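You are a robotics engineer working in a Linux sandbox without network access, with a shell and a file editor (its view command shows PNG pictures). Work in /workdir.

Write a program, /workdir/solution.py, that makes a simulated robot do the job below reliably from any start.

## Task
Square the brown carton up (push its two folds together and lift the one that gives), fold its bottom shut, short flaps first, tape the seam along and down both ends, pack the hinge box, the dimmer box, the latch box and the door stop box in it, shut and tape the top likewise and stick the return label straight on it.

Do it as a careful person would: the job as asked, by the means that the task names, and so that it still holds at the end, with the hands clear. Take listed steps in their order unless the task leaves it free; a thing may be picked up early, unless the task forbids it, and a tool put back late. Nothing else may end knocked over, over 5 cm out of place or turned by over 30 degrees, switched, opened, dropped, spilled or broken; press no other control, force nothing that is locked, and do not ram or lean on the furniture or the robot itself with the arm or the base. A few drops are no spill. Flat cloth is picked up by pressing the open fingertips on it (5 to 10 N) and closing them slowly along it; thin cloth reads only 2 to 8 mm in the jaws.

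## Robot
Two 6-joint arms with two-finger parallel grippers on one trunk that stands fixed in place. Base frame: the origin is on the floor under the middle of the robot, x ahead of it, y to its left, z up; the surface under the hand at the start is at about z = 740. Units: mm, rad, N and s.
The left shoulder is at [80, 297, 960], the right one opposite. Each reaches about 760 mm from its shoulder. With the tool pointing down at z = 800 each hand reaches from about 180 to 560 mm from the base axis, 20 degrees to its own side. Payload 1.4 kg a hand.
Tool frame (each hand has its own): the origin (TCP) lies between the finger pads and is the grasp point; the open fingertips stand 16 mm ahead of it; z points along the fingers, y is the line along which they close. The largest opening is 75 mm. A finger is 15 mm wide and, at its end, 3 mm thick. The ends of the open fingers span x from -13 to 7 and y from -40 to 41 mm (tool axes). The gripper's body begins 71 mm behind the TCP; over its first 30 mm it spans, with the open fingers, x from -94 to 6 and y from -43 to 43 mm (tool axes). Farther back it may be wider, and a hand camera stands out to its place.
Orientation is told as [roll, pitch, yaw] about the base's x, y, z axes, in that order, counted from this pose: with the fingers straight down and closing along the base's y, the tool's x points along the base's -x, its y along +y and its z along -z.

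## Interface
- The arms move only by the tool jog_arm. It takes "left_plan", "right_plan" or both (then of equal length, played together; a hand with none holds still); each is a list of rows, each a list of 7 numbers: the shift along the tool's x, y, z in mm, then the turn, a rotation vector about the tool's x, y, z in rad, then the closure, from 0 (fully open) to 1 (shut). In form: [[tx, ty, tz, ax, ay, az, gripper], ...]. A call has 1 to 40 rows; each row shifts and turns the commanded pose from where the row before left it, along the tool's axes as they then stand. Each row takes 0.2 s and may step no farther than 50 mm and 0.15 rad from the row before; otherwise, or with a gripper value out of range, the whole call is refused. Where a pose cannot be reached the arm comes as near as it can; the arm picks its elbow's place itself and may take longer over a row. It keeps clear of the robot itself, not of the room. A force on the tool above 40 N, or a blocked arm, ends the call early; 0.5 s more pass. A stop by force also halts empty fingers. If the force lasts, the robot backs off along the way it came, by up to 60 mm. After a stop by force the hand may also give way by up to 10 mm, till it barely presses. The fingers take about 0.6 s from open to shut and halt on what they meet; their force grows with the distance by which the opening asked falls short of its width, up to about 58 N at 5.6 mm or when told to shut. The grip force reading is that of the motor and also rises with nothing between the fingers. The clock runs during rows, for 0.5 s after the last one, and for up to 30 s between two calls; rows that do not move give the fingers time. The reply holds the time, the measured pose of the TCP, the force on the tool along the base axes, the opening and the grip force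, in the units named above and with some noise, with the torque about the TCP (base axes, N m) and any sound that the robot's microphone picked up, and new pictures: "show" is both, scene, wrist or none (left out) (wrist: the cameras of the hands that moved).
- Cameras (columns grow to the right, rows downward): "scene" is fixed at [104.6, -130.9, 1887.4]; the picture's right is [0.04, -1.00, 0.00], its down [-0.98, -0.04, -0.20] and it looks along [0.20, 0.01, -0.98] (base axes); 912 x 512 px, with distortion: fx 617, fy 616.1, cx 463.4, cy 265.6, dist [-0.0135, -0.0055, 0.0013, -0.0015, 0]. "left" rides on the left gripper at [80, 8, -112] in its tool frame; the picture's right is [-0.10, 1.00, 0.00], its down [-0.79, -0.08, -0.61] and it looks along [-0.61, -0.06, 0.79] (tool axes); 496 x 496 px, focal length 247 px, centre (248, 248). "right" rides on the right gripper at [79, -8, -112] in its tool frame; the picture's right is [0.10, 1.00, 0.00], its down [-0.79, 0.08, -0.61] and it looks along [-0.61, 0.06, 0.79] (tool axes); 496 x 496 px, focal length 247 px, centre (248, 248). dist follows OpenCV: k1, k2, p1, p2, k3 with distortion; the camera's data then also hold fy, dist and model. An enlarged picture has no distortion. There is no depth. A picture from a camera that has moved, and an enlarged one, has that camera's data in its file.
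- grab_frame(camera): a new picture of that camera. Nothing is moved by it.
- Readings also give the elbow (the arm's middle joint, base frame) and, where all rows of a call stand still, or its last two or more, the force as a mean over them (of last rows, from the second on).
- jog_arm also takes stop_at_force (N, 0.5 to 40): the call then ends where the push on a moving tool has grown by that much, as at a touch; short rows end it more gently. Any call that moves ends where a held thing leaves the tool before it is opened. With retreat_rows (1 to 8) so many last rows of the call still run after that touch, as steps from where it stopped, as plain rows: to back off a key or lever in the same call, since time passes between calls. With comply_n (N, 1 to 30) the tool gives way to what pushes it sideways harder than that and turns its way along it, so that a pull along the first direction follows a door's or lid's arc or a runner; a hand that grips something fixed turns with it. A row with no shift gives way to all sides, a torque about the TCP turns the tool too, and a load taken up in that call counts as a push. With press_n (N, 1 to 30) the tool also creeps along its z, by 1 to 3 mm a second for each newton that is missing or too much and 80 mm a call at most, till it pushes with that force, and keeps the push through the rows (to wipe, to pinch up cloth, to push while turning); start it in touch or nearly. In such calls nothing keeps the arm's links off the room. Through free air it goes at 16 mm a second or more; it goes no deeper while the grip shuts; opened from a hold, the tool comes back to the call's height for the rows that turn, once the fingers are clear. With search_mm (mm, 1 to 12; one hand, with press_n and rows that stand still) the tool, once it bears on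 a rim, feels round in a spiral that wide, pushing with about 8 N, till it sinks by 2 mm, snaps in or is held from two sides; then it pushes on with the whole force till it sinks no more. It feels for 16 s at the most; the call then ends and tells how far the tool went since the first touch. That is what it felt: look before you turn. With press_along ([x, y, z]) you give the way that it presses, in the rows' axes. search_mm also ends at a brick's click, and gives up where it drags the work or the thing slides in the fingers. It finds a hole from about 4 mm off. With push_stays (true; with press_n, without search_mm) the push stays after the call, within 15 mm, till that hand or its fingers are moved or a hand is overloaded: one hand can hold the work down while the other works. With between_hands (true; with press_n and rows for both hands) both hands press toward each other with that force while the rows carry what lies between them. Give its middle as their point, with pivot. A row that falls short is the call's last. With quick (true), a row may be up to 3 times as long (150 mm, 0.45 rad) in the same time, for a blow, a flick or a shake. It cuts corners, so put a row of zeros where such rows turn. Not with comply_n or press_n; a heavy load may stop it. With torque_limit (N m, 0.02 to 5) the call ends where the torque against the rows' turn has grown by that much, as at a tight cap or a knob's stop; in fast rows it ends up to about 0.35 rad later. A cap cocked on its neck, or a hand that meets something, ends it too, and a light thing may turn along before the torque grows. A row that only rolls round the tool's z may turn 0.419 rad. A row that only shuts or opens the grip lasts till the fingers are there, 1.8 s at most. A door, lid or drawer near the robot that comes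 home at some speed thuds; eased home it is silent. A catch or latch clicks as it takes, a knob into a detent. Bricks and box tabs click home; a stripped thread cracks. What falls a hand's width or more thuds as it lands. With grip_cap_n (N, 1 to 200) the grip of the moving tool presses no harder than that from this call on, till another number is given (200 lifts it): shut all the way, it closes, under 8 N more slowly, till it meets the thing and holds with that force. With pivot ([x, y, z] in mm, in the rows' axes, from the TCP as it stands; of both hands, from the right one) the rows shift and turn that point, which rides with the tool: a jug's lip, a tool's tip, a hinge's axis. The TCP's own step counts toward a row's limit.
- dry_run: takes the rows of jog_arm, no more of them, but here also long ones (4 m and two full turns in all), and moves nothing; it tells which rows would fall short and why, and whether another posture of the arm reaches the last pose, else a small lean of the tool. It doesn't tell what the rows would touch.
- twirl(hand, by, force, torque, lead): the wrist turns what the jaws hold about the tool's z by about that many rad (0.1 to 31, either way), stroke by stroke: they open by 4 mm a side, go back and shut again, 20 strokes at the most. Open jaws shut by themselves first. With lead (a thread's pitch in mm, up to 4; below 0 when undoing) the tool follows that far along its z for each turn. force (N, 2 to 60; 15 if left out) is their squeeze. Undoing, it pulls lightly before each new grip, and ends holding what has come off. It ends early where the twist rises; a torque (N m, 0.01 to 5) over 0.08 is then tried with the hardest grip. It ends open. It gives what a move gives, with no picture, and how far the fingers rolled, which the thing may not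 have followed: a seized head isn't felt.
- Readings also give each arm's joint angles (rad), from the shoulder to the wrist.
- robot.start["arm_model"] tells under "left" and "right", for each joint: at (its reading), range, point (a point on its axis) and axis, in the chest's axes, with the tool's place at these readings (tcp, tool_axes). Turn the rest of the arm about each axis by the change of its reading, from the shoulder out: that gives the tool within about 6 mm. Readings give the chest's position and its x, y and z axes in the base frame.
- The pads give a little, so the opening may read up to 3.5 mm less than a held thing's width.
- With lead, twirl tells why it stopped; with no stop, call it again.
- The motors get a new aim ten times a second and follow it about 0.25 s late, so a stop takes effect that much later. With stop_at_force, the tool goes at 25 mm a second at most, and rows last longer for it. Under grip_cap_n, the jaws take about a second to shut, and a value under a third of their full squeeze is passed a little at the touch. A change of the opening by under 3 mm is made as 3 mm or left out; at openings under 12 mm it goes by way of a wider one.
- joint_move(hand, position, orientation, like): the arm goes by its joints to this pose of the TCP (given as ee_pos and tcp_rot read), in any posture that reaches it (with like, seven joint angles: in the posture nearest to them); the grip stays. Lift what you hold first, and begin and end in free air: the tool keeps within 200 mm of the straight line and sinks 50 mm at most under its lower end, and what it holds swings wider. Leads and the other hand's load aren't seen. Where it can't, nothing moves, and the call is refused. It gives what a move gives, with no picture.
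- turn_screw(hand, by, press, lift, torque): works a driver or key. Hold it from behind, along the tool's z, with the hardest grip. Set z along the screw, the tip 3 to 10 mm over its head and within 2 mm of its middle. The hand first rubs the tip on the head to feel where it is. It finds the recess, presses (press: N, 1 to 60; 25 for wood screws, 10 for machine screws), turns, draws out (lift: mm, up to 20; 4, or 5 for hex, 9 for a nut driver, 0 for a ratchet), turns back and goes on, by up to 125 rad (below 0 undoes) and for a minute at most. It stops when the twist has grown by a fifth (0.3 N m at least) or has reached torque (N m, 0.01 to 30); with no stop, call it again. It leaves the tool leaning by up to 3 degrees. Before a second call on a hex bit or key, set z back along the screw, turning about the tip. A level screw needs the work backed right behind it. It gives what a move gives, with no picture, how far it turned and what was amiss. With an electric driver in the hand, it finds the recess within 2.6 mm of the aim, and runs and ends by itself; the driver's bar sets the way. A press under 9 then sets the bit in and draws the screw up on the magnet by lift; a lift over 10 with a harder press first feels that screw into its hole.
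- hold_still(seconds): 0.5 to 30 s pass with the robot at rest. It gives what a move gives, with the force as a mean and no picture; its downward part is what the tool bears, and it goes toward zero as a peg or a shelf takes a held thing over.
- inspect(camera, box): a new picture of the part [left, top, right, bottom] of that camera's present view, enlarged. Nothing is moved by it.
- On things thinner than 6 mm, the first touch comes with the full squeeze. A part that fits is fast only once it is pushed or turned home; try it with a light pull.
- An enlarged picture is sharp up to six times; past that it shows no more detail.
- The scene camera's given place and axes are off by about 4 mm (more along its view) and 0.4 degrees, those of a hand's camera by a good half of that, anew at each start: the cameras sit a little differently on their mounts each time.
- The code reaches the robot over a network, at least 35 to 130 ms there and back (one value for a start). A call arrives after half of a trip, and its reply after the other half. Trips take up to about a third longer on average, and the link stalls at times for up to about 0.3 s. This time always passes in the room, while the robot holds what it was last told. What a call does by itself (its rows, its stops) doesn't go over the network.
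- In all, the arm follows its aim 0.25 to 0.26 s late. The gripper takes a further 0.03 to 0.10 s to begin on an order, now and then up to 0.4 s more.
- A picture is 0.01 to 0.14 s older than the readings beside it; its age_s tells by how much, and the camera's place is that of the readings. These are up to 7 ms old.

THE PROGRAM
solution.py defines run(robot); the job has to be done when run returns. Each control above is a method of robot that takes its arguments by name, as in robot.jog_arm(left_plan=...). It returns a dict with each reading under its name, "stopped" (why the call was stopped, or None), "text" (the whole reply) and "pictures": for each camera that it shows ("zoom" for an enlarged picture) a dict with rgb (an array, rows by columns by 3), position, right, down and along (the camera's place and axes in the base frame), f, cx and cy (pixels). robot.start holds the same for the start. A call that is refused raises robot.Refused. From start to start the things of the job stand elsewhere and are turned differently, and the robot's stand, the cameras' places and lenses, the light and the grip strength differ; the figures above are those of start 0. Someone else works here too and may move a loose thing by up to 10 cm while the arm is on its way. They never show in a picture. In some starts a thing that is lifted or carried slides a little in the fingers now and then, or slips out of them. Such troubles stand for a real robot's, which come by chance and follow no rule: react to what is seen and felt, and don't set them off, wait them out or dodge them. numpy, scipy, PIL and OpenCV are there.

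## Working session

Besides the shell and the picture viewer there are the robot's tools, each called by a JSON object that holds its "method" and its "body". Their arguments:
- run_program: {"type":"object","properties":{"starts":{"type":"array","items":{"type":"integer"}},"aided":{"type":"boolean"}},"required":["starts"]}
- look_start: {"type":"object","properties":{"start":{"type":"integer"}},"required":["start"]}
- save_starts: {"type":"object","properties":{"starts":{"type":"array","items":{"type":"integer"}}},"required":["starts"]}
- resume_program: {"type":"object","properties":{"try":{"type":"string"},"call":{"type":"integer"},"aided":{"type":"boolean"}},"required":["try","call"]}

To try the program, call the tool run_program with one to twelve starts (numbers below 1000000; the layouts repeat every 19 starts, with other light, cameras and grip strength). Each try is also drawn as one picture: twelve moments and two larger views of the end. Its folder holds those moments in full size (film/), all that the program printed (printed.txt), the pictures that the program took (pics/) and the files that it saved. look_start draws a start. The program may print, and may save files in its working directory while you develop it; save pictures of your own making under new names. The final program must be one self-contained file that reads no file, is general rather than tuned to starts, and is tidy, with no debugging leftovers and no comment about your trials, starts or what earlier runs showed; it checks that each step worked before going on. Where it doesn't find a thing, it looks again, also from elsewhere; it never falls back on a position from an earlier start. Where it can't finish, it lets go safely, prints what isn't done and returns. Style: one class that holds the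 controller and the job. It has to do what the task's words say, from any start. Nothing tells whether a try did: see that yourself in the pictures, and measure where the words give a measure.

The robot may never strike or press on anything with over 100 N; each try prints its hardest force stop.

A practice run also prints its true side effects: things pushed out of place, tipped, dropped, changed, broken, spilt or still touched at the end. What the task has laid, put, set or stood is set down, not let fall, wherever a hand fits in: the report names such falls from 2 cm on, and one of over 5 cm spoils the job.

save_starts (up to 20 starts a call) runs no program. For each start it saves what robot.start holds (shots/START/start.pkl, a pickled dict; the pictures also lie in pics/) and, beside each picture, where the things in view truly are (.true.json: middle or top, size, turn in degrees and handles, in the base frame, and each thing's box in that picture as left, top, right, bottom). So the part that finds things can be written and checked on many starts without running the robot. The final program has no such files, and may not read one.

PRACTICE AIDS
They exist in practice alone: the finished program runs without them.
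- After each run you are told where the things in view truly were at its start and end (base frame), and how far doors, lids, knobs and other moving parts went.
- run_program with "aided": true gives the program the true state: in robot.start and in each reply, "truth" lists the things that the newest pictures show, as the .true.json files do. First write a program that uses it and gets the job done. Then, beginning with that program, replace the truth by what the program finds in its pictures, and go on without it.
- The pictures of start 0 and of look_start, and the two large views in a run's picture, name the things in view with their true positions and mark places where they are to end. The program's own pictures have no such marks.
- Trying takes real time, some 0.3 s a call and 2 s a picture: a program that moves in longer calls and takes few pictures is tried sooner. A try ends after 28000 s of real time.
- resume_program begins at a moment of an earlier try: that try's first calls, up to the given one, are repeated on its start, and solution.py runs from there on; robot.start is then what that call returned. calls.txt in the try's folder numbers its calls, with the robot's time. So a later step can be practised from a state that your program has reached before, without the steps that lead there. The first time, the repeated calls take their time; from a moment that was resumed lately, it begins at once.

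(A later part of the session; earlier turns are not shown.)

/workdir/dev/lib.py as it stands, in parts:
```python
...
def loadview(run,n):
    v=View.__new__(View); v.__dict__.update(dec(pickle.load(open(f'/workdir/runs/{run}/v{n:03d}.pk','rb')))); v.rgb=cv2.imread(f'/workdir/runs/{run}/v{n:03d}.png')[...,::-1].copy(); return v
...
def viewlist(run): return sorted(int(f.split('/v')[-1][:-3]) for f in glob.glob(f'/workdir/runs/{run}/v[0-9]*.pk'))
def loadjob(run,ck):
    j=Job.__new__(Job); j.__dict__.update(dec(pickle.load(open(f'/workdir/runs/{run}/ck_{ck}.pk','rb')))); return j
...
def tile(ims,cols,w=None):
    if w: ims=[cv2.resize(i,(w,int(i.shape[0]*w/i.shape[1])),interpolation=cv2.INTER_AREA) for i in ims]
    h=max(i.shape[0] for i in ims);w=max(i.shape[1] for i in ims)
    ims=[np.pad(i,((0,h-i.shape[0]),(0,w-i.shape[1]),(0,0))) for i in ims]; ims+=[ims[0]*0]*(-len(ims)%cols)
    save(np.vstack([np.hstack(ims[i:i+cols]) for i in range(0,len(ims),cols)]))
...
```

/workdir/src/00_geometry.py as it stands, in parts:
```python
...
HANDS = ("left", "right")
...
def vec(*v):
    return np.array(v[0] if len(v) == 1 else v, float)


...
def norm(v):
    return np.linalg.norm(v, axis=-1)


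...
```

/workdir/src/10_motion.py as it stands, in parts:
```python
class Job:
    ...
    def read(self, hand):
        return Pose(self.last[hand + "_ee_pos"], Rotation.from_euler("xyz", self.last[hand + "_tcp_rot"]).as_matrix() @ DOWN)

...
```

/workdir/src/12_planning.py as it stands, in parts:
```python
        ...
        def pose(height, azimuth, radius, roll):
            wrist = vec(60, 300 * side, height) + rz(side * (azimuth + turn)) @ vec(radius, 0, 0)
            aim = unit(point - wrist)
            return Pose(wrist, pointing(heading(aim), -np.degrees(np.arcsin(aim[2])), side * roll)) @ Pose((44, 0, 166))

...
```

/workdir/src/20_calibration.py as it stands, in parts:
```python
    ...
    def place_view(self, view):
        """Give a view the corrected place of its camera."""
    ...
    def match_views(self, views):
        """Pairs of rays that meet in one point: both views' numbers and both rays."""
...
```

{"method": "run_program", "body": {"starts": [8,1,3], "aided": true}}

```text
start 8: the program ran to its end; ended at 806 s after 605 calls; force stops 0; side effects: none; picture: runs/071_start8/film.png
truly, at the start (base frame, mm): brown carton middle [353.0, 120.0, 742.0], turned -89.0 degrees; hinge box middle [352.0, 436.0, 754.0], turned -103.0 degrees; brown carton inside top [308.0, 119.0, 828.0], turned -89.0 degrees; dimmer box middle [543.0, 418.0, 759.0], turned -9.0 degrees; latch box middle [405.0, 316.0, 756.0], turned 115.0 degrees; door stop box middle [550.0, 297.0, 757.0], turned -1.0 degrees; return label middle [464.0, -403.0, 815.0], turned -89.0 degrees; brown carton back bottom flap middle [262.0, -52.0, 752.0], turned to 0.0 degrees (shut 90.0, open 0.0); brown carton back wall middle [356.0, -50.0,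 752.0], turned to 178.0 degrees (shut 90.0, open 0.0); brown carton front bottom flap middle [259.0, 118.0, 742.0], turned to 0.0 degrees (shut 90.0, open 0.0); brown carton left bottom flap middle [262.0, 153.0, 749.0], turned to 0.0 degrees (shut 90.0, open 0.0); brown carton back top flap middle [450.0, -48.0, 752.0], turned to 0.0 degrees (shut 90.0, open 0.0); brown carton left wall middle [352.0, 155.0, 749.0], turned to 2.0 degrees (shut 90.0, open 0.0); brown carton front top flap middle [447.0, 122.0, 742.0], turned to 0.0 degrees (shut 90.0, open 0.0); brown carton left top flap middle [442.0, 157.0, 749.0], turned to 0.0 degrees (shut 90.0, open 0.0); red tape gun middle [379.0, -271.0, 769.0], turned 3.0 degrees
truly, at the end (base frame, mm): brown carton middle [485.0, 31.0, 792.0], turned -31.0 degrees; hinge box middle [508.0, -33.0, 761.0], turned 148.0 degrees; brown carton inside top [441.0, -44.0, 748.0], turned -31.0 degrees; dimmer box middle [365.0, -51.0, 766.0], turned 146.0 degrees; latch box middle [469.0, -90.0, 763.0], turned 146.0 degrees; door stop box middle [410.0, 11.0, 764.0], turned 148.0 degrees; return label middle [464.0, -403.0, 815.0], turned -89.0 degrees; brown carton back top flap middle [395.0, -118.0, 886.0], turned to -0.9 degrees (shut 90.0, open 0.0); red tape gun middle [327.0, -335.0, 769.0], turned 40.0 degrees; brown carton back wall middle [396.0, -118.0, 792.0], turned to 89.9 degrees (shut 90.0, open 0.0); brown carton front top flap middle [484.0, 29.0, 886.0], turned to 3.5 degrees (shut 90.0, open 0.0); brown carton right top flap middle [509.0, -85.0, 851.0], turned to 74.7 degrees (shut 90.0, open 0.0); brown carton left top flap middle [371.0, -2.0, 853.0], turned to 71.2 degrees (shut 90.0, open 0.0); label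 feeder middle [490.0, -403.0, 777.0], turned -89.0 degrees; brown carton left wall middle [336.0, 19.0, 792.0], turned to 90.1 degrees (shut 90.0, open 0.0); brown carton back bottom flap middle [418.0, -81.0, 742.0], turned to 90.0 degrees (shut 90.0, open 0.0)
truly, parts that move: brown carton back bottom flap turns from 90 (shut) to 0 (open) degrees: 0 at the start, -21.8 to 90.3 on the way, 90 at the end; brown carton back wall turns from 90 (shut) to 0 (open) degrees: 178 at the start, 48.7 to 178 on the way, 89.9 at the end; brown carton front bottom flap turns from 90 (shut) to 0 (open) degrees: 0 at the start, -12.1 to 90.3 on the way, 90 at the end; brown carton left bottom flap turns from 90 (shut) to 0 (open) degrees: 0 at the start, 0 to 139.5 on the way, 89.7 at the end; brown carton back top flap turns from 90 (shut) to 0 (open) degrees: 0 at the start, -11.8 to 2.3 on the way, -0.9 at the end; brown carton left wall turns from 90 (shut) to 0 (open) degrees: 2 at the start, 2 to 131.3 on the way, 90.1 at the end; brown carton front top flap turns from 90 (shut) to 0 (open) degrees: 0 at the start, -17.1 to 14.9 on the way, 3.5 at the end; brown carton left top flap turns from 90 (shut) to 0 (open) degrees: 0 at the start, -1.2 to 126.6 on the way, 71.2 at the end
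  search #384 hinge box True sc40 (0,-2,0)
  [558] the left hand was held back
While shutting and taping, the left hand was held back.
  [571] the left hand was held back
While shutting and taping, the left hand was held back.
  [584] the left hand was held back
While shutting and taping, the left hand was held back.
  [597] the left hand was held back
While shutting and taping, the left hand was held back.
FAILED in taped1 #605 Failed('shutting and taping did not succeed') [('repeat', 1214)]

start 1: the program ran to its end; ended at 1470 s after 1257 calls; force stops 0; side effects: none; picture: runs/071_start1/film.png
truly, at the start (base frame, mm): brown carton middle [363.0, 109.0, 742.0], turned -73.0 degrees; hinge box middle [378.0, 297.0, 754.0], turned -175.0 degrees; brown carton inside top [320.0, 96.0, 828.0], turned -73.0 degrees; dimmer box middle [314.0, 411.0, 759.0], turned 138.0 degrees; latch box middle [612.0, 282.0, 756.0], turned -78.0 degrees; door stop box middle [457.0, 453.0, 757.0], turned -34.0 degrees; return label middle [436.0, -440.0, 815.0], turned -78.0 degrees; brown carton back bottom flap middle [322.0, -81.0, 752.0], turned to 0.0 degrees (shut 90.0, open 0.0); brown carton front bottom flap middle [273.0, 82.0, 742.0], turned to 0.0 degrees (shut 90.0, open 0.0); brown carton left bottom flap middle [267.0, 117.0, 749.0], turned to 0.0 degrees (shut 90.0, open 0.0); brown carton back wall middle [412.0, -54.0, 752.0], turned to 178.0 degrees (shut 90.0, open 0.0); brown carton left wall middle [353.0, 142.0, 749.0], turned to 2.0 degrees (shut 90.0, open 0.0); brown carton back top flap middle [502.0, -28.0, 752.0], turned to 0.0 degrees (shut 90.0, open 0.0); brown carton front top flap middle [453.0, 135.0, 742.0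], turned to 0.0 degrees (shut 90.0, open 0.0); brown carton left top flap middle [439.0, 168.0, 749.0], turned to 0.0 degrees (shut 90.0, open 0.0); red tape gun middle [504.0, -230.0, 769.0], turned 4.0 degrees
truly, at the end (base frame, mm): brown carton middle [492.0, 57.0, 792.0], turned -30.0 degrees; return label middle [436.0, -440.0, 815.0], turned -78.0 degrees; brown carton back top flap middle [428.0, -57.0, 843.0], turned to 90.2 degrees (shut 90.0, open 0.0); brown carton back wall middle [407.0, -94.0, 792.0], turned to 90.1 degrees (shut 90.0, open 0.0); brown carton left top flap middle [381.0, 20.0, 839.0], turned to 90.0 degrees (shut 90.0, open 0.0); red tape gun middle [506.0, -229.0, 769.0], turned 4.0 degrees; brown carton right top flap middle [518.0, -57.0, 839.0], turned to 90.0 degrees (shut 90.0, open 0.0); brown carton left wall middle [344.0, 41.0, 792.0], turned to 89.9 degrees (shut 90.0, open 0.0); label feeder middle [462.0, -435.0, 777.0], turned -78.0 degrees; brown carton front top flap middle [471.0, 19.0, 843.0], turned to 90.2 degrees (shut 90.0, open 0.0); brown carton right wall middle [556.0, -79.0, 792.0], turned to 89.9 degrees (shut 90.0, open 0.0)
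truly, parts that move: brown carton back bottom flap turns from 90 (shut) to 0 (open) degrees: 0 at the start, -16.5 to 90.3 on the way, 90 at the end; brown carton front bottom flap turns from 90 (shut) to 0 (open) degrees: 0 at the start, -11.7 to 90.3 on the way, 90 at the end; brown carton left bottom flap turns from 90 (shut) to 0 (open) degrees: 0 at the start, 0 to 139.5 on the way, 89.7 at the end; brown carton back wall turns from 90 (shut) to 0 (open) degrees: 178 at the start, 45.3 to 178 on the way, 90.1 at the end; brown carton left wall turns from 90 (shut) to 0 (open) degrees: 2 at the start, 2 to 134.7 on the way, 89.9 at the end; brown carton back top flap turns from 90 (shut) to 0 (open) degrees: 0 at the start, -11.8 to 90.3 on the way, 90.2 at the end; brown carton front top flap turns from 90 (shut) to 0 (open) degrees: 0 at the start, -16.5 to 90.3 on the way, 90.2 at the end; brown carton left top flap turns from 90 (shut) to 0 (open) degrees: 0 at the start, -1.1 to 125.3 on the way, 90 at the end
-1) (1,0,-4,0) (90,90,90,90)
  search #685 latch box True sc88 (19,-10,-2)
 carton #707 (407,82,-80) sq90 sc57 err(15,3,-2,-1) (1,0,-4,0) (90,90,90,90)
  search #707 hinge box True sc84 (5,-10,-2)
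  search #707 dimmer box True sc55 (9,-9,-3)
  search #707 latch box True sc88 (8,-14,-2)
  search #707 door stop box True sc79 (10,-12,-2)
 carton #711 (409,81,-79) sq90 sc65 err(16,5,-2,-1) (1,0,-4,0) (90,90,90,90)
 carton #720 (394,78,14) sq90 sc65 err(7,-13,-2,-2) (0,0,-4,0) (90,90,90,90)
  search #720 hinge box True sc79 (5,-15,-1)
  search #720 dimmer box True sc38 (4,-11,-4)
  search #720 latch box True sc46 (9,-13,-2)
  search #720 door stop box True sc85 (7,-10,-2)
 carton #724 (390,80,14) sq90 sc64 err(4,-10,-2,-2) (0,0,-4,0) (90,90,90,90)
 carton #729 (389,78,15) sq90 sc68 err(3,-12,-1,-2) (0,0,-4,0) (90,90,90,90)
  search #851 gun True sc53 (5,-23,-2)
 carton #864 (445,-18,57) sq89 sc60 err(-8,-6,-2,0) (90,90,90,90) (90,90,90,90)
  search #978 gun True sc52 (5,-24,-3)
 carton #983 (447,-22,57) sq90 sc51 err(-10,-9,-2,0) (90,90,90,90) (90,90,90,90)
  [993] the left hand was held back
While shutting and taping, the left hand was held back.
 carton #1001 (447,-23,57) sq90 sc50 err(-11,-10,-2,0) (90,90,90,90) (90,90,90,90)
  [1011] the left hand was held back
While shutting and taping, the left hand was held back.
 carton #1019 (447,-23,57) sq90 sc50 err(-11,-10,-2,0) (90,90,90,90) (90,90,90,90)
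  search #1044 gun True sc53 (5,-23,-3)
 carton #1056 (451,-28,58) sq90 sc70 err(-7,-5,-2,0) (90,90,90,90) (90,90,90,90)
  search #1169 gun True sc53 (6,-24,-2)
 carton #1174 (452,-32,58) sq90 sc50 err(-10,-9,-2,0) (90,90,90,90) (90,90,90,90)
  search #1184 gun True sc61 (5,-21,-2)
  search #1206 gun True sc63 (-3,-25,-1)
 carton #1211 (452,-33,58) sq90 sc79 err(-11,-9,-2,0) (90,90,90,90) (90,90,90,90)
  [1217] the hands have no room for the label
While sticking the label on, the hands have no room for the label.
 carton #1225 (452,-33,58) sq90 sc80 err(-11,-9,-2,0) (90,90,90,90) (90,90,90,90)
  [1231] the hands have no room for the label
While sticking the label on, the hands have no room for the label.
 carton #1239 (452,-32,58) sq90 sc79 err(-11,-9,-2,0) (90,90,90,90) (90,90,90,90)
  [1245] the hands have no room for the label
While sticking the label on, the hands have no room for the label.
 carton #1253 (452,-32,58) sq90 sc79 err(-10,-9,-2,0) (90,90,90,90) (90,90,90,90)
FAILED in label #1257 Failed('sticking the label on did not succeed') [('repeat', 1214)]

start 3: the program ran to its end; ended at 1484 s after 1283 calls; force stops 0; side effects: none; picture: runs/071_start3/film.png
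truly, at the start (base frame, mm): brown carton middle [454.0, 94.0, 742.0], turned -91.0 degrees; hinge box middle [422.0, 362.0, 754.0], turned 162.0 degrees; brown carton inside top [410.0, 95.0, 828.0], turned -91.0 degrees; dimmer box middle [612.0, 295.0, 759.0], turned -5.0 degrees; latch box middle [541.0, 393.0, 756.0], turned 92.0 degrees; door stop box middle [653.0, 150.0, 757.0], turned -8.0 degrees; return label middle [547.0, -432.0, 815.0], turned -91.0 degrees; brown carton back bottom flap middle [358.0, -74.0, 752.0], turned to 0.0 degrees (shut 90.0, open 0.0); brown carton front bottom flap middle [360.0, 96.0, 742.0], turned to 0.0 degrees (shut 90.0, open 0.0); brown carton left bottom flap middle [365.0, 131.0, 749.0], turned to 0.0 degrees (shut 90.0, open 0.0); brown carton back wall middle [452.0, -75.0, 752.0], turned to 178.0 degrees (shut 90.0, open 0.0); brown carton left wall middle [455.0, 130.0, 749.0], turned to 2.0 degrees (shut 90.0, open 0.0); brown carton back top flap middle [545.0, -77.0, 752.0], turned to 0.0 degrees (shut 90.0, open 0.0); brown carton front top flap middle [548.0, 93.0, 742.0], turned to 0.0 degrees (shut 90.0, open 0.0); brown carton left top flap middle [545.0, 128.0, 749.0], turned to 0.0 degrees (shut 90.0, open 0.0); red tape gun middle [467.0, -297.0, 769.0], turned 1.0 degrees
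truly, at the end (base frame, mm): brown carton middle [515.0, 33.0, 792.0], turned -32.0 degrees; return label middle [454.0, -78.0, 845.0], turned -123.0 degrees; brown carton back top flap middle [445.0, -77.0, 843.0], turned to 90.1 degrees (shut 90.0, open 0.0); brown carton back wall middle [422.0, -114.0, 792.0], turned to 90.1 degrees (shut 90.0, open 0.0); red tape gun middle [472.0, -298.0, 769.0], turned 2.0 degrees; brown carton right top flap middle [535.0, -82.0, 839.0], turned to 89.9 degrees (shut 90.0, open 0.0); brown carton left wall middle [366.0, 25.0, 792.0], turned to 89.9 degrees (shut 90.0, open 0.0); brown carton left top flap middle [402.0, 2.0, 839.0], turned to 89.9 degrees (shut 90.0, open 0.0); brown carton front top flap middle [492.0, -3.0, 843.0], turned to 90.1 degrees (shut 90.0, open 0.0); brown carton right wall middle [572.0, -105.0, 792.0], turned to 89.9 degrees (shut 90.0, open 0.0); label feeder middle [573.0, -432.0, 777.0], turned -91.0 degrees; brown carton left bottom flap middle [402.0, 2.0, 745.0], turned to 89.7 degrees (shut 90.0, open 0.0)
truly, parts that move: brown carton back bottom flap turns from 90 (shut) to 0 (open) degrees: 0 at the start, -15.5 to 90.3 on the way, 90 at the end; brown carton front bottom flap turns from 90 (shut) to 0 (open) degrees: 0 at the start, -12 to 90.3 on the way, 90 at the end; brown carton left bottom flap turns from 90 (shut) to 0 (open) degrees: 0 at the start, -0.3 to 146.4 on the way, 89.7 at the end; brown carton back wall turns from 90 (shut) to 0 (open) degrees: 178 at the start, 45.1 to 178 on the way, 90.1 at the end; brown carton left wall turns from 90 (shut) to 0 (open) degrees: 2 at the start, 2 to 134.9 on the way, 89.9 at the end; brown carton back top flap turns from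 90 (shut) to 0 (open) degrees: 0 at the start, -13.4 to 90.3 on the way, 90.1 at the end; brown carton front top flap turns from 90 (shut) to 0 (open) degrees: 0 at the start, -15.5 to 90.3 on the way, 90.1 at the end; brown carton left top flap turns from 90 (shut) to 0 (open) degrees: 0 at the start, -1.2 to 127.9 on the way, 89.9 at the end
2) (1,0,-2,1) (90,90,90,90)
 carton #653 (404,84,-78) sq90 sc59 err(-8,-11,1,-1) (1,0,-2,1) (90,90,90,90)
  search #657 door stop box False sc-21 
  search #660 door stop box True sc49 (-15,3,1)
  door stop box moved 91.3 #660
 carton #662 (404,84,-78) sq90 sc60 err(-8,-11,1,-1) (1,0,-2,1) (90,90,90,90)
  search #666 door stop box False sc29 
  search #669 door stop box False sc26 
  search #678 door stop box True sc46 (-19,7,1)
  door stop box moved 104.9 #678
 carton #681 (403,82,-78) sq90 sc61 err(-7,-13,1,-1) (1,0,-2,1) (90,90,90,90)
  search #685 door stop box False sc28 
  search #688 door stop box False sc22 
  search #697 door stop box True sc48 (-19,6,1)
  door stop box moved 100.0 #697
 carton #700 (402,82,-78) sq90 sc61 err(-7,-13,1,-1) (1,0,-2,1) (90,90,90,90)
  search #704 door stop box False sc29 
  search #707 door stop box False sc22 
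  search #716 door stop box True sc49 (-18,7,1)
  door stop box moved 100.1 #716
 carton #719 (403,82,-78) sq90 sc62 err(-7,-13,1,-1) (1,0,-2,1) (90,90,90,90)
  search #723 door stop box False sc22 
  search #726 door stop box False sc24 
  search #735 door stop box True sc45 (-19,6,1)
 carton #758 (403,84,-78) sq90 sc69 err(-5,-13,1,-1) (1,0,-2,1) (90,90,90,90)
  search #758 hinge box True sc84 (-12,1,1)
  search #758 dimmer box True sc81 (-13,3,0)
  search #758 latch box True sc78 (-11,2,0)
  search #758 door stop box True sc76 (-14,3,1)
 carton #762 (405,85,-77) sq90 sc60 err(-5,-11,1,-1) (1,0,-2,1) (90,90,90,90)
 carton #771 (393,79,14) sq90 sc60 err(-9,10,1,-2) (-1,0,-2,1) (90,90,90,90)
  search #771 hinge box False sc17 
  search #774 hinge box True sc51 (-12,-10,1)
  hinge box moved 19.5 #774
  search #774 dimmer box True sc90 (-14,0,0)
  search #774 latch box True sc83 (-15,0,0)
  search #774 door stop box True sc80 (-14,-2,0)
 carton #779 (390,78,14) sq90 sc60 err(-11,10,1,-2) (-1,0,-2,1) (90,90,90,90)
 carton #784 (392,77,15) sq90 sc71 err(-11,8,2,-2) (-1,0,-2,1) (90,90,90,90)
 carton #918 (441,-25,56) sq90 sc44 err(-7,15,1,0) (90,90,90,90) (90,90,90,90)
 carton #1036 (446,-21,56) sq90 sc49 err(-1,14,0,0) (90,90,90,90) (90,90,90,90)
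 carton #1072 (447,-31,57) sq90 sc50 err(-4,15,0,0) (90,90,90,90) (90,90,90,90)
 carton #1189 (456,-32,58) sq90 sc51 err(0,14,0,0) (90,90,90,90) (90,90,90,90)
  search #1220 gun True sc71 (-10,-1,0)
 carton #1225 (457,-33,58) sq90 sc76 err(0,13,1,0) (90,90,90,90) (90,90,90,90)
 carton #1278 (457,-33,58) sq90 sc70 err(0,13,1,0) (90,90,90,90) (90,90,90,90)
DONE label #1283
```

View /workdir/runs/071_start3/film.png

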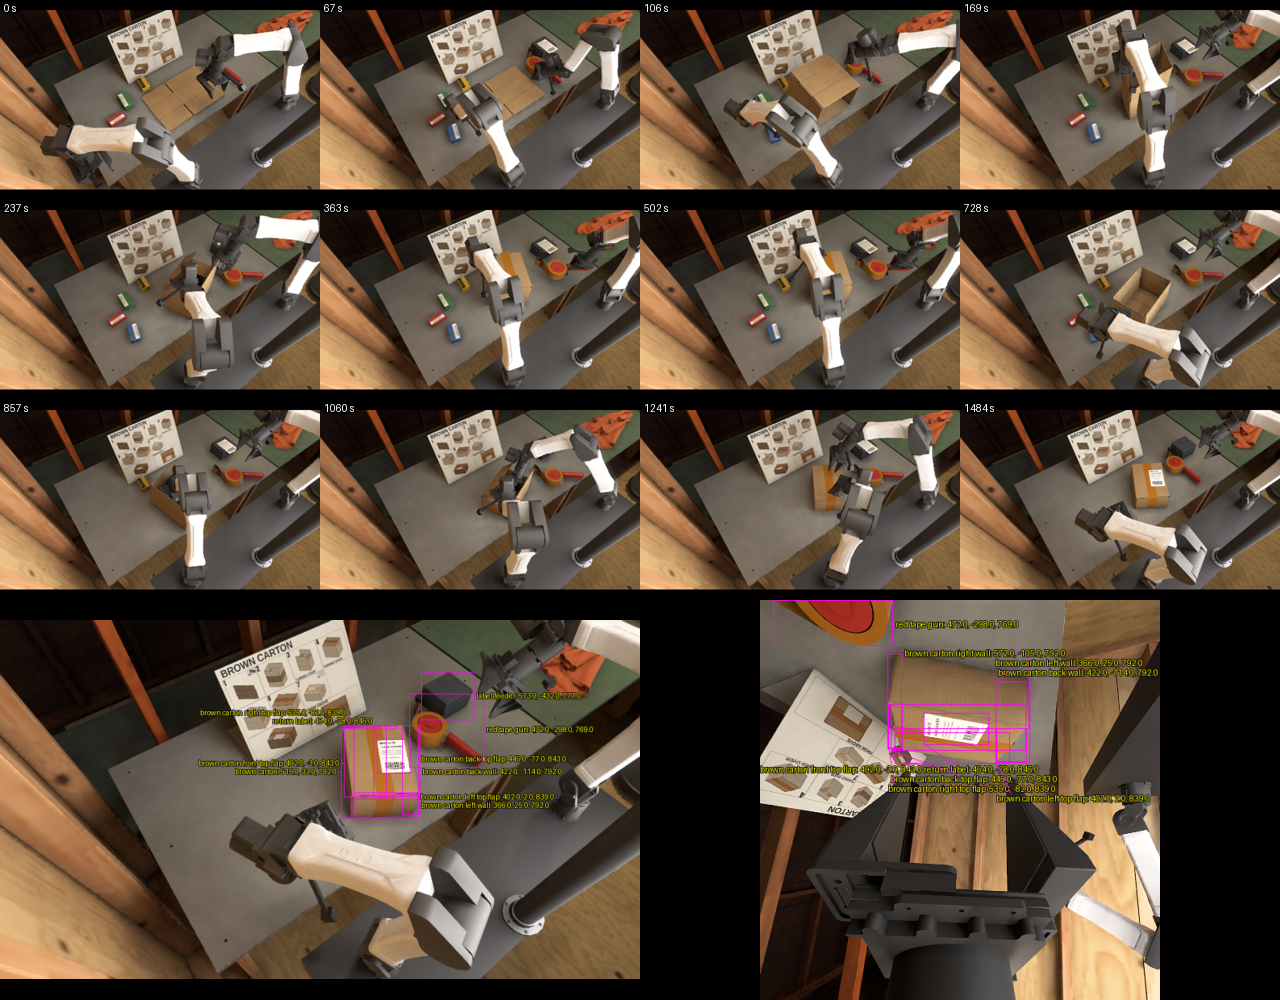

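```bash
cd /workdir; for r in 8 1 3; do echo == $r; grep -E "tint|STAGE|label|hanging" runs/071_start$r/notes.txt | cut -d'|' -f1; done
```

```text
== 8
#23 search label 760 [ 459.3 -398.3    1.1] 93.4 
#23 STAGE cal 
#66 STAGE sq 
#108 STAGE stand 
#271 tint [33.4 35.  36.3 35.5 34.8 36.  36.7 37.5 38.8 39.8 40.2 40.3] 
#271 tint [41.2 75.5 94.6] 
#271 tint [inf inf inf] 
#271 STAGE taped0 
#326 STAGE up 
#472 STAGE packed 
== 1
#23 search label 760 [ 423.8 -455.5    9.6] 93.6 
#23 STAGE cal 
#65 STAGE sq 
#108 STAGE stand 
#275 tint [37.9 37.3 38.6 40.  40.1 40.2 43.1 41.4 42.4 45.8 47.7 46.9] 
#275 tint [54.3 88.6 73.1] 
#275 tint [170.9 180.2 189.2] 
#378 tint [33.5 35.7 39.1 37.7 39.6 40.1 39.3 41.6 42.  43.7 45.1 45.4] 
#378 tint [50.1 85.7 73.4] 
#378 tint [150.6 147.1 143.2] 
#483 tint [35.5 35.8 38.2 35.6 39.  38.5 39.9 40.3 42.7 43.4 44.3 44.8] 
#483 tint [51.  88.7 76.1] 
#483 tint [inf inf inf] 
#483 STAGE taped0 
#536 STAGE up 
#720 STAGE packed 
#988 tint [35.7 38.8 39.  39.3 39.  40.8 41.3 42.5 45.7 38.8 39.2 38.6] 
#988 tint [37.1 37.9 39. ] 
#988 tint [149.  144.4 147.2] 
#1006 tint [36.8 37.2 38.9 39.6 40.9 42.1 42.1 44.3 45.5 39.4 38.6 38.7] 
#1006 tint [37.  37.5 38.7] 
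#1006 tint [149.5 150.5 149.2] 
#1024 tint [37.1 39.4 38.8 39.5 40.7 42.4 42.4 41.9 44.2 38.2 38.9 39. ] 
#1024 tint [36.9 37.3 38.1] 
#1024 tint [151.7 151.1 155.1] 
#1179 tint [38.4 37.2 38.3 41.  39.3 41.  42.4 43.1 45.7 47.1 48.3 38.4] 
#1179 tint [37.5 37.1 37.2] 
#1179 tint [179.5   inf   inf] 
#1179 STAGE taped1 
#1207 STAGE home 
#1214 labelled [0. 0. 0.] -48.4 
#1215 label 20 26 [-50  65 -90] [11.5 -7.4 12.7] 
#1216 TROUBLE the hands have no room for the label 
#1228 labelled [0. 0. 0.] -48.4 
#1229 label 20 26 [-50  65 -90] [11.5 -7.4 12.7] 
#1230 TROUBLE the hands have no room for the label 
#1242 labelled [0. 0. 0.] -48.4 
#1243 label 20 26 [-50  65 -90] [11.5 -7.4 12.8] 
#1244 TROUBLE the hands have no room for the label 
#1256 labelled [0. 0. 0.] -48.4 
== 3
#23 search label 760 [ 535.9 -421.4    0.1] 85.1 
#23 STAGE cal 
#66 STAGE sq 
#107 STAGE stand 
#273 tint [33.1 35.3 37.  33.9 35.5 36.  34.5 36.4 36.5 34.9 36.  36.6] 
#273 tint [37.3 37.6 49.9] 
#273 tint [ 98.4  97.3 101.9] 
#375 tint [34.5 35.5 36.1 34.5 35.4 36.3 33.5 35.9 35.2 35.6 35.8 36. ] 
#375 tint [36.4 37.6 50.7] 
#375 tint [140.9 132.2 153.5] 
#478 tint [30.8 34.4 34.5 35.7 34.3 33.5 35.7 36.3 34.7 37.6 35.6 34.9] 
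#478 tint [36.2 38.8 53.6] 
#478 tint [inf inf inf] 
#478 STAGE taped0 
#532 STAGE up 
#774 STAGE packed 
#1041 tint [34.3 35.2 36.  35.7 35.4 35.5 35.8 35.8 36.  37.3 39.  37.7] 
#1041 tint [37.8 37.6 38.3] 
#1041 tint [122.  131.4 129.4] 
#1194 tint [34.5 33.5 35.  34.6 35.7 33.5 36.  37.4 35.6 36.7 36.5 37. ] 
#1194 tint [36.5 38.2 37.3] 
#1194 tint [inf inf inf] 
#1194 STAGE taped1 
#1221 STAGE home 
#1228 labelled [0. 0. 0.] -48.0 
#1229 label 20 32 [-80  50   0] [5.6 6.9 5. ] 
#1234 search label 0 [ 537.8 -426.3    0.1] 75.3 
#1245 hanging [-2.8 -0.9  0.8 11.4] 51.9 
#1281 labelled [ 7.8  1.5 -0.9] 87.5 
#1282 STAGE label 
```

```bash
cd /workdir && cat > /tmp/a.py <<'E'
exec(open('/workdir/dev/lib.py').read())
ims=[]
for run,n in (('071_start1',275),('071_start3',273),('071_start8',271)):
    for k in viewlist(run):
        if n-2<=k<=n: v=loadview(run,k); ims.append(cv2.resize(v.rgb,None,fx=420/max(v.rgb.shape),fy=420/max(v.rgb.shape))); print(run,k,v.name,v.pose.p)
tile(ims,3)
E
python3 /tmp/a.py
```

```text
071_start1 273 scene [  33.3  137.7 2186. ]
071_start1 274 left [370.8 335.5 967.7]
071_start1 275 right [ 510.1 -384.4  898.7]
071_start3 271 scene [  -2.7  491.1 1703.2]
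071_start3 272 left [278.6 311.  992. ]
071_start3 273 right [ 597.2 -336.  1002.5]
071_start8 269 scene [ 124.3  338.1 1810.5]
071_start8 270 left [279.4 309.1 992.8]
071_start8 271 right [ 510.2 -383.3  896.9]
```

View /tmp/m.png

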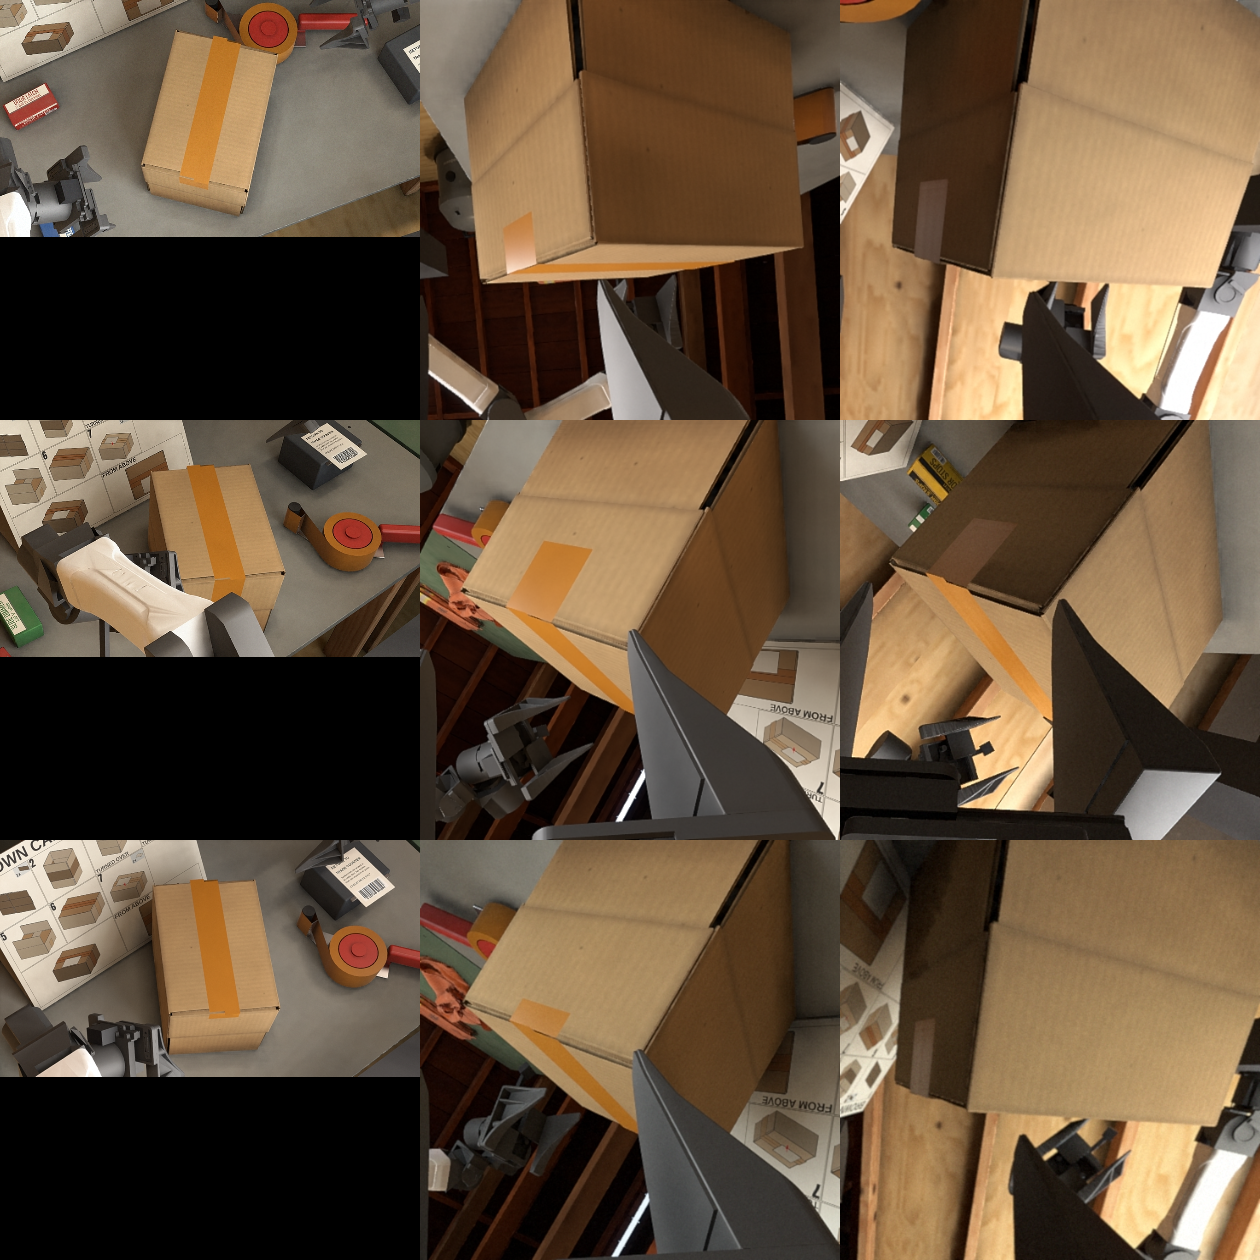

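```bash
cd /workdir && for r in 8 3; do grep -E "roll|held" runs/071_start$r/notes.txt | awk '{n=substr($1,2)+0} n<270' | sed -n '1,2p;38,60p' | cut -c1-130; done
cat > /tmp/a.py <<'E'
exec(open('/workdir/dev/lib.py').read())
for run in ('071_start1','071_start3','071_start8'):
    j=loadjob(run,'found'); V=[j.place_view(loadview(run,n)) for n in viewlist(run) if n<=23]
    M=j.match_views(V); pickle.dump(M,open('/tmp/match_%s.pk'%run,'wb')); i,k,a,b=M
    R=vec([v.pose.R for v in V]); Pp=vec([v.pose.p for v in V])
    a=np.einsum('nij,nj->ni',R[i],a); b=np.einsum('nij,nj->ni',R[k],b); d=Pp[k]-Pp[i]; c=(a*b).sum(1)
    s=((d*a).sum(1)-c*(d*b).sum(1))/(1-c*c); t=(c*(d*a).sum(1)-(d*b).sum(1))/(1-c*c)
    A=Pp[i]+s[:,None]*a; B=Pp[k]+t[:,None]*b; X=(A+B)/2; ok=(norm(A-B)<3)&(c<.97)&(s>0)&(X[:,0]>200)&(X[:,0]<900)&(abs(X[:,1])<700)
    print(run,len(a),ok.sum(),{h:np.degrees(j.offset[h]) for h in HANDS}); print(np.histogram(X[ok,2],np.arange(720,832,4))[0])
    st=pickle.load(open('/workdir/shots/%s/start.pkl'%run.split('start')[1],'rb')); print(st['chest position'],st['chest axes'][0])
E
python3 /tmp/a.py
```

```text
#79 held [-0.8 -0.4 -0.6 -0.1 -0.8  0.3] 73.8 |l e(-2,0,-1) P(0,0,0) w75 |r e(-3,-1,-2) P(0,0,0) w22
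#195 held [-1.  -0.2 -2.4 -0.9 -1.7  0.3] 56.5 |l e(-1,6,-4) P(0,0,-18) w44 |r e(-4,2,-7) P(0,0,0) w22
#236 roll 140.5 56.2 [  1.5 141.3  59.7] |l e(-2,1,-4) P(2,-3,-16) w0 |r e(0,2,3) P(-1,0,1) w22
#237 roll 139.5 42 [ -0.7 139.6  42.4] |l e(-2,1,-4) P(3,-4,-16) w0 |r e(0,-1,0) P(-1,0,1) w22
#238 roll 136.5 40 [ -0.2 138.4  40. ] |l e(-2,1,-4) P(3,-4,-16) w0 |r e(-2,1,0) P(0,0,1) w22
#239 roll 131.5 40 [ -2.  128.4  39.8] |l e(-2,1,-5) P(3,-4,-16) w0 |r e(1,-3,0) P(2,-1,0) w22
#240 roll 131.5 40 [ -6.  116.4  40.1] |l e(3,-2,-5) P(1,-3,-16) w0 |r e(9,-14,0) P(5,-3,0) w22
#241 roll 131.5 32 [ -4.6 116.9  35.8] |l e(3,-2,-4) P(1,-2,-16) w0 |r e(9,-12,4) P(6,-2,-1) w22
#242 roll 131.5 24 [ -3.4 117.6  24.8] |l e(3,-1,-5) P(1,-2,-16) w0 |r e(9,-11,1) P(7,-1,-2) w22
#243 roll 131.5 15 [ -2.5 117.7  13.6] |l e(3,-3,-5) P(0,-2,-16) w0 |r e(10,-10,-1) P(8,0,-3) w22
#244 roll 131.5 8 [ -0.1 118.    8.6] |l e(3,-2,-5) P(0,-1,-16) w0 |r e(11,-8,1) P(8,1,-3) w22
#245 roll 137.5 8 [ 10.3 127.1  11.4] |l e(3,-1,-5) P(1,-1,-16) w0 |r e(14,2,3) P(5,2,-2) w22
#246 roll 151.5 25 [ 11.3 167.7  20.4] |l e(3,-2,-5) P(1,-2,-16) w0 |r e(-7,19,-5) P(2,2,-1) w22
#251 held [-4.7  0.2  0.8  0.8  4.7  0.1] 61.1 |l e(-2,0,-3) P(0,0,0) w0 |r e(-1,1,-1) P(0,0,0) w22
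#79 held [-0.4 -0.4  1.5 -0.3 -1.3  0.4] 73.7 |l e(0,0,-1) P(0,0,0) w75 |r e(-2,-3,-2) P(0,0,0) w22
#196 held [-0.8 -0.1 -4.2 -4.2 -2.7 -0.6] 46.9 |l e(1,2,-2) P(0,0,-18) w44 |r e(-3,0,-8) P(0,0,0) w22
#237 roll 140.5 56.2 [ -0.  140.8  60.1] |l e(-1,0,-4) P(1,-2,-16) w0 |r e(0,0,4) P(1,0,0) w22
#238 roll 139.5 42 [ -0.6 139.3  41.5] |l e(-1,0,-4) P(1,-2,-16) w0 |r e(0,-1,0) P(1,1,0) w22
#239 roll 136.5 40 [ -0.7 137.4  39.1] |l e(-1,0,-4) P(1,-2,-16) w0 |r e(-1,0,-1) P(1,1,0) w22
#240 roll 131.5 40 [  0.1 132.5  38.3] |l e(-1,0,-4) P(1,-2,-16) w0 |r e(-1,1,-2) P(3,0,0) w22
#241 roll 131.5 40 [ -4.2 119.7  37.9] |l e(0,-1,-4) P(0,-1,-16) w0 |r e(7,-10,-2) P(6,-3,-1) w22
#242 roll 131.5 32 [ -3.5 120.1  37. ] |l e(1,0,-4) P(0,0,-16) w0 |r e(7,-9,5) P(7,-2,-1) w22
#243 roll 131.5 24 [ -0.9 120.7  28.2] |l e(1,-1,-4) P(-1,-1,-16) w0 |r e(8,-7,4) P(8,-1,-2) w22
#244 roll 131.5 15 [  0.4 121.7  16.2] |l e(0,0,-4) P(-1,0,-16) w0 |r e(8,-5,1) P(8,0,-3) w22
#245 roll 131.5 8 [  0.9 122.1   8.6] |l e(1,0,-4) P(-1,0,-16) w0 |r e(8,-5,1) P(8,0,-3) w22
#246 roll 137.5 8 [  3.1 125.5   7.2] |l e(1,0,-4) P(0,-1,-16) w0 |r e(12,-4,-1) P(6,2,-3) w22
#247 roll 151.5 25 [  4.  160.1  18.3] |l e(1,-1,-4) P(1,-2,-16) w0 |r e(-5,8,-7) P(3,2,-2) w22
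#252 held [-0.   0.3  5.9  2.   4.1  0.3] 72.3 |l e(-1,-2,-3) P(0,0,0) w0 |r e(-3,-4,0) P(0,0,0) w22
071_start1 13445 7763 {'left': array([ 2.1,  0.1, -0.3, -3.6,  0.1, -2.3]), 'right': array([-1.6,  0.4, -0.2,  1.7,  1.6,  0. ])}
[  2   4   6  22  40 100 120 109 279 229 100 297 201 336 156 140  77 155 128  37  72 116  60 278 251  49 120]
[-0.0, 0.1, 960.0] [1.0, -0.0002, 0.0]
071_start3 11254 5936 {'left': array([0. , 0.2, 0.6, 2.6, 2.1, 3.5]), 'right': array([-0.1,  0.3,  0.2,  1.1, -2.7,  0.4])}
[  2   7  11  22  21  53  79 102 172  86  67 158 250 176 111 107  91 112  82  24  53  39  88 210  85  83 156]
[-0.1, -0.0, 960.0] [1.0, -0.0004, 0.0]
071_start8 14332 8794 {'left': array([-0.2,  0.2,  0.5, -0.8, -0.9, -2.1]), 'right': array([-1.3,  0.3,  0.5, -0.5, -3.3,  4.2])}
[  6  18  22  40  57  85 107 135 279 186  94 208 363 228 157 149  83 167  81  24 118 101 225 349 267  68 160]
[0.1, 0.0, 960.1] [1.0, -0.0001, 0.0]
```

```bash
cd /workdir && ls runs | tail -22 | tr '\n' ' '; for r in 062_start8 071_start1; do grep -E "roll" runs/$r/notes.txt | sed -n '37,47p' | cut -c1-130; done; grep -oE "^#[0-9]+ |sound[^|]{0,100}" runs/071_start8/log.txt | grep -B1 sound | tr '\n' ' ' | cut -c1-1500; grep "^#241 " runs/071_start8/log.txt | cut -c1-1500
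```

```text
052_start8 053_start8 054_start8 055_start8 056_start8 057_start8 058_start8 059_start8 060_start8 061_start8 062_start8 063_start8 064_start8 065_start8 066_start8 067_start8 068_start8 069_start8 070_start8 071_start1 071_start3 071_start8 #239 roll 139.5 42 [  0.  140.9  42.1] |l e(-1,1,-2) P(1,-3,-16) w0 |r e(-1,1,0) P(1,1,0) w22
#240 roll 136.5 40 [  0.2 138.   39.4] |l e(-1,0,-2) P(1,-3,-16) w0 |r e(-1,1,-1) P(1,1,0) w22
#241 roll 131.5 40 [ -2.5 130.2  39.1] |l e(-1,0,-2) P(0,-3,-16) w0 |r e(0,-3,-1) P(3,0,-1) w22
#242 roll 131.5 40 [ -3.6 126.8  39.7] |l e(-1,0,-2) P(-1,-2,-16) w0 |r e(2,-6,0) P(7,-2,-1) w22
#243 roll 131.5 32 [ -0.5 127.1  35.4] |l e(-1,0,-2) P(-1,-2,-16) w0 |r e(3,-3,3) P(7,-1,-2) w22
#244 roll 131.5 24 [  2.5 127.6  26.9] |l e(-1,0,-2) P(-1,-2,-16) w0 |r e(5,0,3) P(8,-1,-2) w22
#245 roll 131.5 15 [  3.1 127.6  20.1] |l e(-1,0,-2) P(0,-2,-16) w0 |r e(5,0,5) P(7,-1,-2) w22
#246 roll 131.5 8 [  2.5 128.1   9.5] |l e(-1,0,-2) P(0,-2,-16) w0 |r e(4,0,1) P(7,-1,-3) w22
#247 roll 137.5 8 [ -0.8 132.    3.2] |l e(-1,0,-2) P(1,-3,-16) w0 |r e(4,-4,-5) P(5,0,-2) w22
#248 roll 151.5 25 [ -1.1 153.7  19.5] |l e(-1,-1,-2) P(2,-4,-16) w0 |r e(-2,0,-5) P(2,1,-1) w22
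#304 roll -149.5 6 [  -4.1 -144.3   -1.3] |l e(-6,5,-4) P(0,0,-18) w44 |r e(-7,-1,-7) P(0,0,0) w22
#241 jog_arm {'left_plan': 1, 'right_plan': 1} | time: 346.6 left_ee_pos: [432.6, 81.6, 940.8] left_tcp_rot: [-0.555, -0.482, -0.532] left_force: [1.5, -0.3, 14.0] left_ft_torque: [-0.14, 0.07, -0.01] left_grip_width: 0.0 left_grasp_force: 34.9 left_joint angles: [0.318, 0.473, 0.0, 1.492, 0.829, 0.929, -0.239] left_elbow: [192.9, 255.9, 1195.2] right_ee_pos: [258.8, 106.6, 1067.7] right_tcp_rot: [-1.361, -0.63, 2.185] right_force: [-4.2, 1.5, 0.5] right_ft_torque: [0.19, 0.63, 0.1] right_grip_width: 21.9 right_grasp_force: 51.0 right_joint angles: [1.398, 0.003, 0.0, 2.159, -0.38, 2.218, -0.801] right_elbow: [63.9, -279.1, 1224.1] left joints allow a turn about the tool's z of: [1.745, -2.443] right joints allow a turn about the tool's z of: [2.967, -1.047] chest position: [-0.1, 0.0, 960.1] chest axes: [[1.0, 0.0, 0.0002], [0.0, 1.0, 0.0], [-0.0002, 0.0, 1.0]]
```

```bash
cd /workdir && for r in 8 3 1; do grep -E "^#[0-9]+ carton #" runs/071_start$r/notes.txt | awk '{n=substr($1,2)+0} n>190&&n<275'| cut -c1-130; done;  grep -E "roll" runs/071_start8/notes.txt | sed -n '1,37p' | cut -c1-110; ls runs/06[0-9]*/n2[34]*.png | cut -d/ -f2 | uniq -c
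```

```text
#197 carton #197 (449,-23,55) sq89 sc33 err(0,4,-2,2) (90,90,90,90) (-1,0,0,0)
#266 carton #266 (462,-30,60) sq89 sc51 err(3,5,0,2) (90,90,90,90) (-1,0,0,1)
#198 carton #198 (449,-25,56) sq90 sc26 err(-5,15,0,2) (90,90,90,90) (0,0,0,0)
#268 carton #268 (460,-21,61) sq89 sc53 err(1,16,0,2) (90,90,90,90) (0,0,0,0)
#199 carton #199 (451,-19,56) sq89 sc51 err(-8,-7,-3,1) (90,90,90,90) (0,0,0,0)
#270 carton #270 (450,-25,57) sq89 sc59 err(-10,-9,-2,2) (90,90,90,90) (0,0,-1,2)
#198 roll -149.5 6 [  -3.  -144.8   -5.9] |l e(-1,6,-4) P(0,0,-18) w44 |r e(-6,0,-12) P(0,0,0) w22
#199 roll -140.5 6 [  -2.3 -141.6    5.1] |l e(-1,5,-3) P(1,-1,-18) w44 |r e(0,-2,-1) P(0,-1,1) w22
#200 roll -136.5 6 [  -2.  -140.9    4.6] |l e(-2,4,-3) P(1,-2,-18) w44 |r e(2,-4,-1) P(0,0,1) w22
#201 roll -132.5 6 [   0.6 -138.6    5.3] |l e(-2,3,-2) P(2,-3,-18) w44 |r e(5,-3,-1) P(-2,1,1) w22
#202 roll -131.5 6 [   0.6 -134.5    5.4] |l e(0,2,-1) P(4,-4,-18) w44 |r e(3,-1,-1) P(-5,3,1) w22
#203 roll -131.5 6 [   0.9 -131.1    6. ] |l e(-1,2,-1) P(5,-5,-18) w44 |r e(0,1,0) P(-6,4,2) w22
#204 roll -131.5 15 [   0.2 -132.8   13. ] |l e(-1,1,-1) P(5,-5,-18) w44 |r e(1,-1,-2) P(-6,3,3) w22
#205 roll -131.5 24 [   0.6 -132.7   25.8] |l e(0,1,-2) P(5,-5,-18) w44 |r e(1,0,2) P(-6,3,3) w22
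#206 roll -131.5 33 [   0.5 -133.    32.9] |l e(-1,1,-1) P(5,-5,-18) w44 |r e(2,0,0) P(-6,3,3) w22
#207 roll -131.5 39 [   0.4 -133.1   39.5] |l e(-1,1,-1) P(5,-6,-18) w44 |r e(2,-1,1) P(-6,3,3) w22
#208 roll -131.5 42 [   0.5 -134.1   43.5] |l e(-1,1,-1) P(5,-5,-18) w44 |r e(2,-1,2) P(-5,2,3) w22
#209 roll -131.5 43 [   0.6 -137.6   44.4] |l e(-1,1,-1) P(5,-5,-18) w44 |r e(5,-3,1) P(-2,0,3) w22
#210 roll -131.5 54 [   1.  -133.5   57.7] |l e(-1,1,-2) P(4,-5,-18) w44 |r e(2,0,4) P(-1,0,2) w22
#211 roll -131.5 66 [  -0.1 -128.    69.5] |l e(-1,1,-1) P(4,-4,-18) w44 |r e(-3,2,3) P(-1,0,2) w22
#212 roll -128.5 70.2 [  -0.1 -125.7   71.1] |l e(0,2,-1) P(4,-4,-18) w44 |r e(-2,2,1) P(0,0,2) w22
#213 roll -118.5 69.2 [  -1.6 -112.9   63.4] |l e(-1,1,-1) P(4,-4,-18) w44 |r e(-6,2,-6) P(0,0,0) w22
#214 roll -114 64.2 [  -1.6 -114.9   63.5] |l e(-1,1,-1) P(4,-4,-18) w44 |r e(0,-2,-1) P(0,0,1) w22
#215 roll -113 64.2 [   1.5 -113.7   62.1] |l e(-1,1,-1) P(4,-4,-18) w44 |r e(1,1,-2) P(0,0,-2) w22
#216 roll -112 64.2 [  -0.5 -110.7   60.6] |l e(-1,1,-1) P(4,-4,-18) w44 |r e(-1,0,-4) P(-1,0,-6) w22
#217 roll -98 64.2 [  -0.8 -100.5   60.6] |l e(-1,1,-1) P(4,-4,-18) w44 |r e(2,-2,-4) P(-1,0,-6) w22
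#218 roll -80 64.2 [ -0.6 -80.9  61. ] |l e(-1,1,-1) P(4,-4,-18) w44 |r e(0,-1,-3) P(-1,0,-6) w22
#219 roll -60 64.2 [ -1.6 -59.3  61.1] |l e(-1,1,-1) P(4,-4,-18) w44 |r e(-1,-1,-3) P(-1,0,-6) w22
#220 roll -40 64.2 [  1.  -41.   61.2] |l e(-1,1,-1) P(4,-4,-18) w44 |r e(1,0,-3) P(0,0,-6) w22
#221 roll -20 64.2 [  0.6 -19.2  61.4] |l e(-1,1,-1) P(4,-4,-18) w44 |r e(0,1,-3) P(-1,0,-6) w22
#222 roll 0 64.2 [ 0.4 -1.  61.5] |l e(-1,1,-1) P(5,-4,-18) w44 |r e(1,0,-3) P(-1,0,-6) w22
#226 roll 0 64.2 [ 1.1  5.1 61.4] |l e(-2,4,-5) P(0,0,-16) w0 |r e(-4,4,-3) P(-1,0,-6) w22
#227 roll 20 64.2 [-0.5 20.1 61.5] |l e(-2,3,-5) P(0,-1,-16) w0 |r e(0,0,-3) P(-1,0,-6) w22
#228 roll 40 64.2 [-0.1 39.8 61.2] |l e(-2,2,-5) P(1,-1,-16) w0 |r e(0,0,-3) P(0,0,-6) w22
#229 roll 60 64.2 [-2.  61.  61.7] |l e(-2,2,-5) P(1,-2,-16) w0 |r e(-2,-1,-3) P(0,0,-6) w22
#230 roll 80 64.2 [-2.6 80.5 61.8] |l e(-3,1,-5) P(1,-2,-16) w0 |r e(-2,-2,-2) P(0,0,-6) w22
#231 roll 97 64.2 [-0.6 95.8 62. ] |l e(-2,1,-4) P(1,-2,-16) w0 |r e(1,-1,-2) P(1,1,-6) w22
#232 roll 108 64.2 [ -0.3 105.9  62.2] |l e(-3,1,-5) P(2,-3,-16) w0 |r e(2,-1,-2) P(1,1,-6) w22
#233 roll 113 64.2 [  0.4 111.6  61.9] |l e(-2,1,-4) P(2,-3,-16) w0 |r e(1,0,-2) P(0,1,-6) w22
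#234 roll 114 66.2 [  2.2 109.7  67.6] |l e(-3,1,-5) P(2,-3,-16) w0 |r e(5,-1,1) P(1,0,1) w22
#235 roll 134.5 67.2 [  2.4 134.7  68.9] |l e(-2,1,-5) P(2,-3,-16) w0 |r e(1,2,2) P(-1,0,1) w22
#236 roll 140.5 56.2 [  1.5 141.3  59.7] |l e(-2,1,-4) P(2,-3,-16) w0 |r e(0,2,3) P(-1,0,1) w22
#237 roll 139.5 42 [ -0.7 139.6  42.4] |l e(-2,1,-4) P(3,-4,-16) w0 |r e(0,-1,0) P(-1,0,1) w22
      3 060_start8
     10 061_start8
      9 063_start8
```

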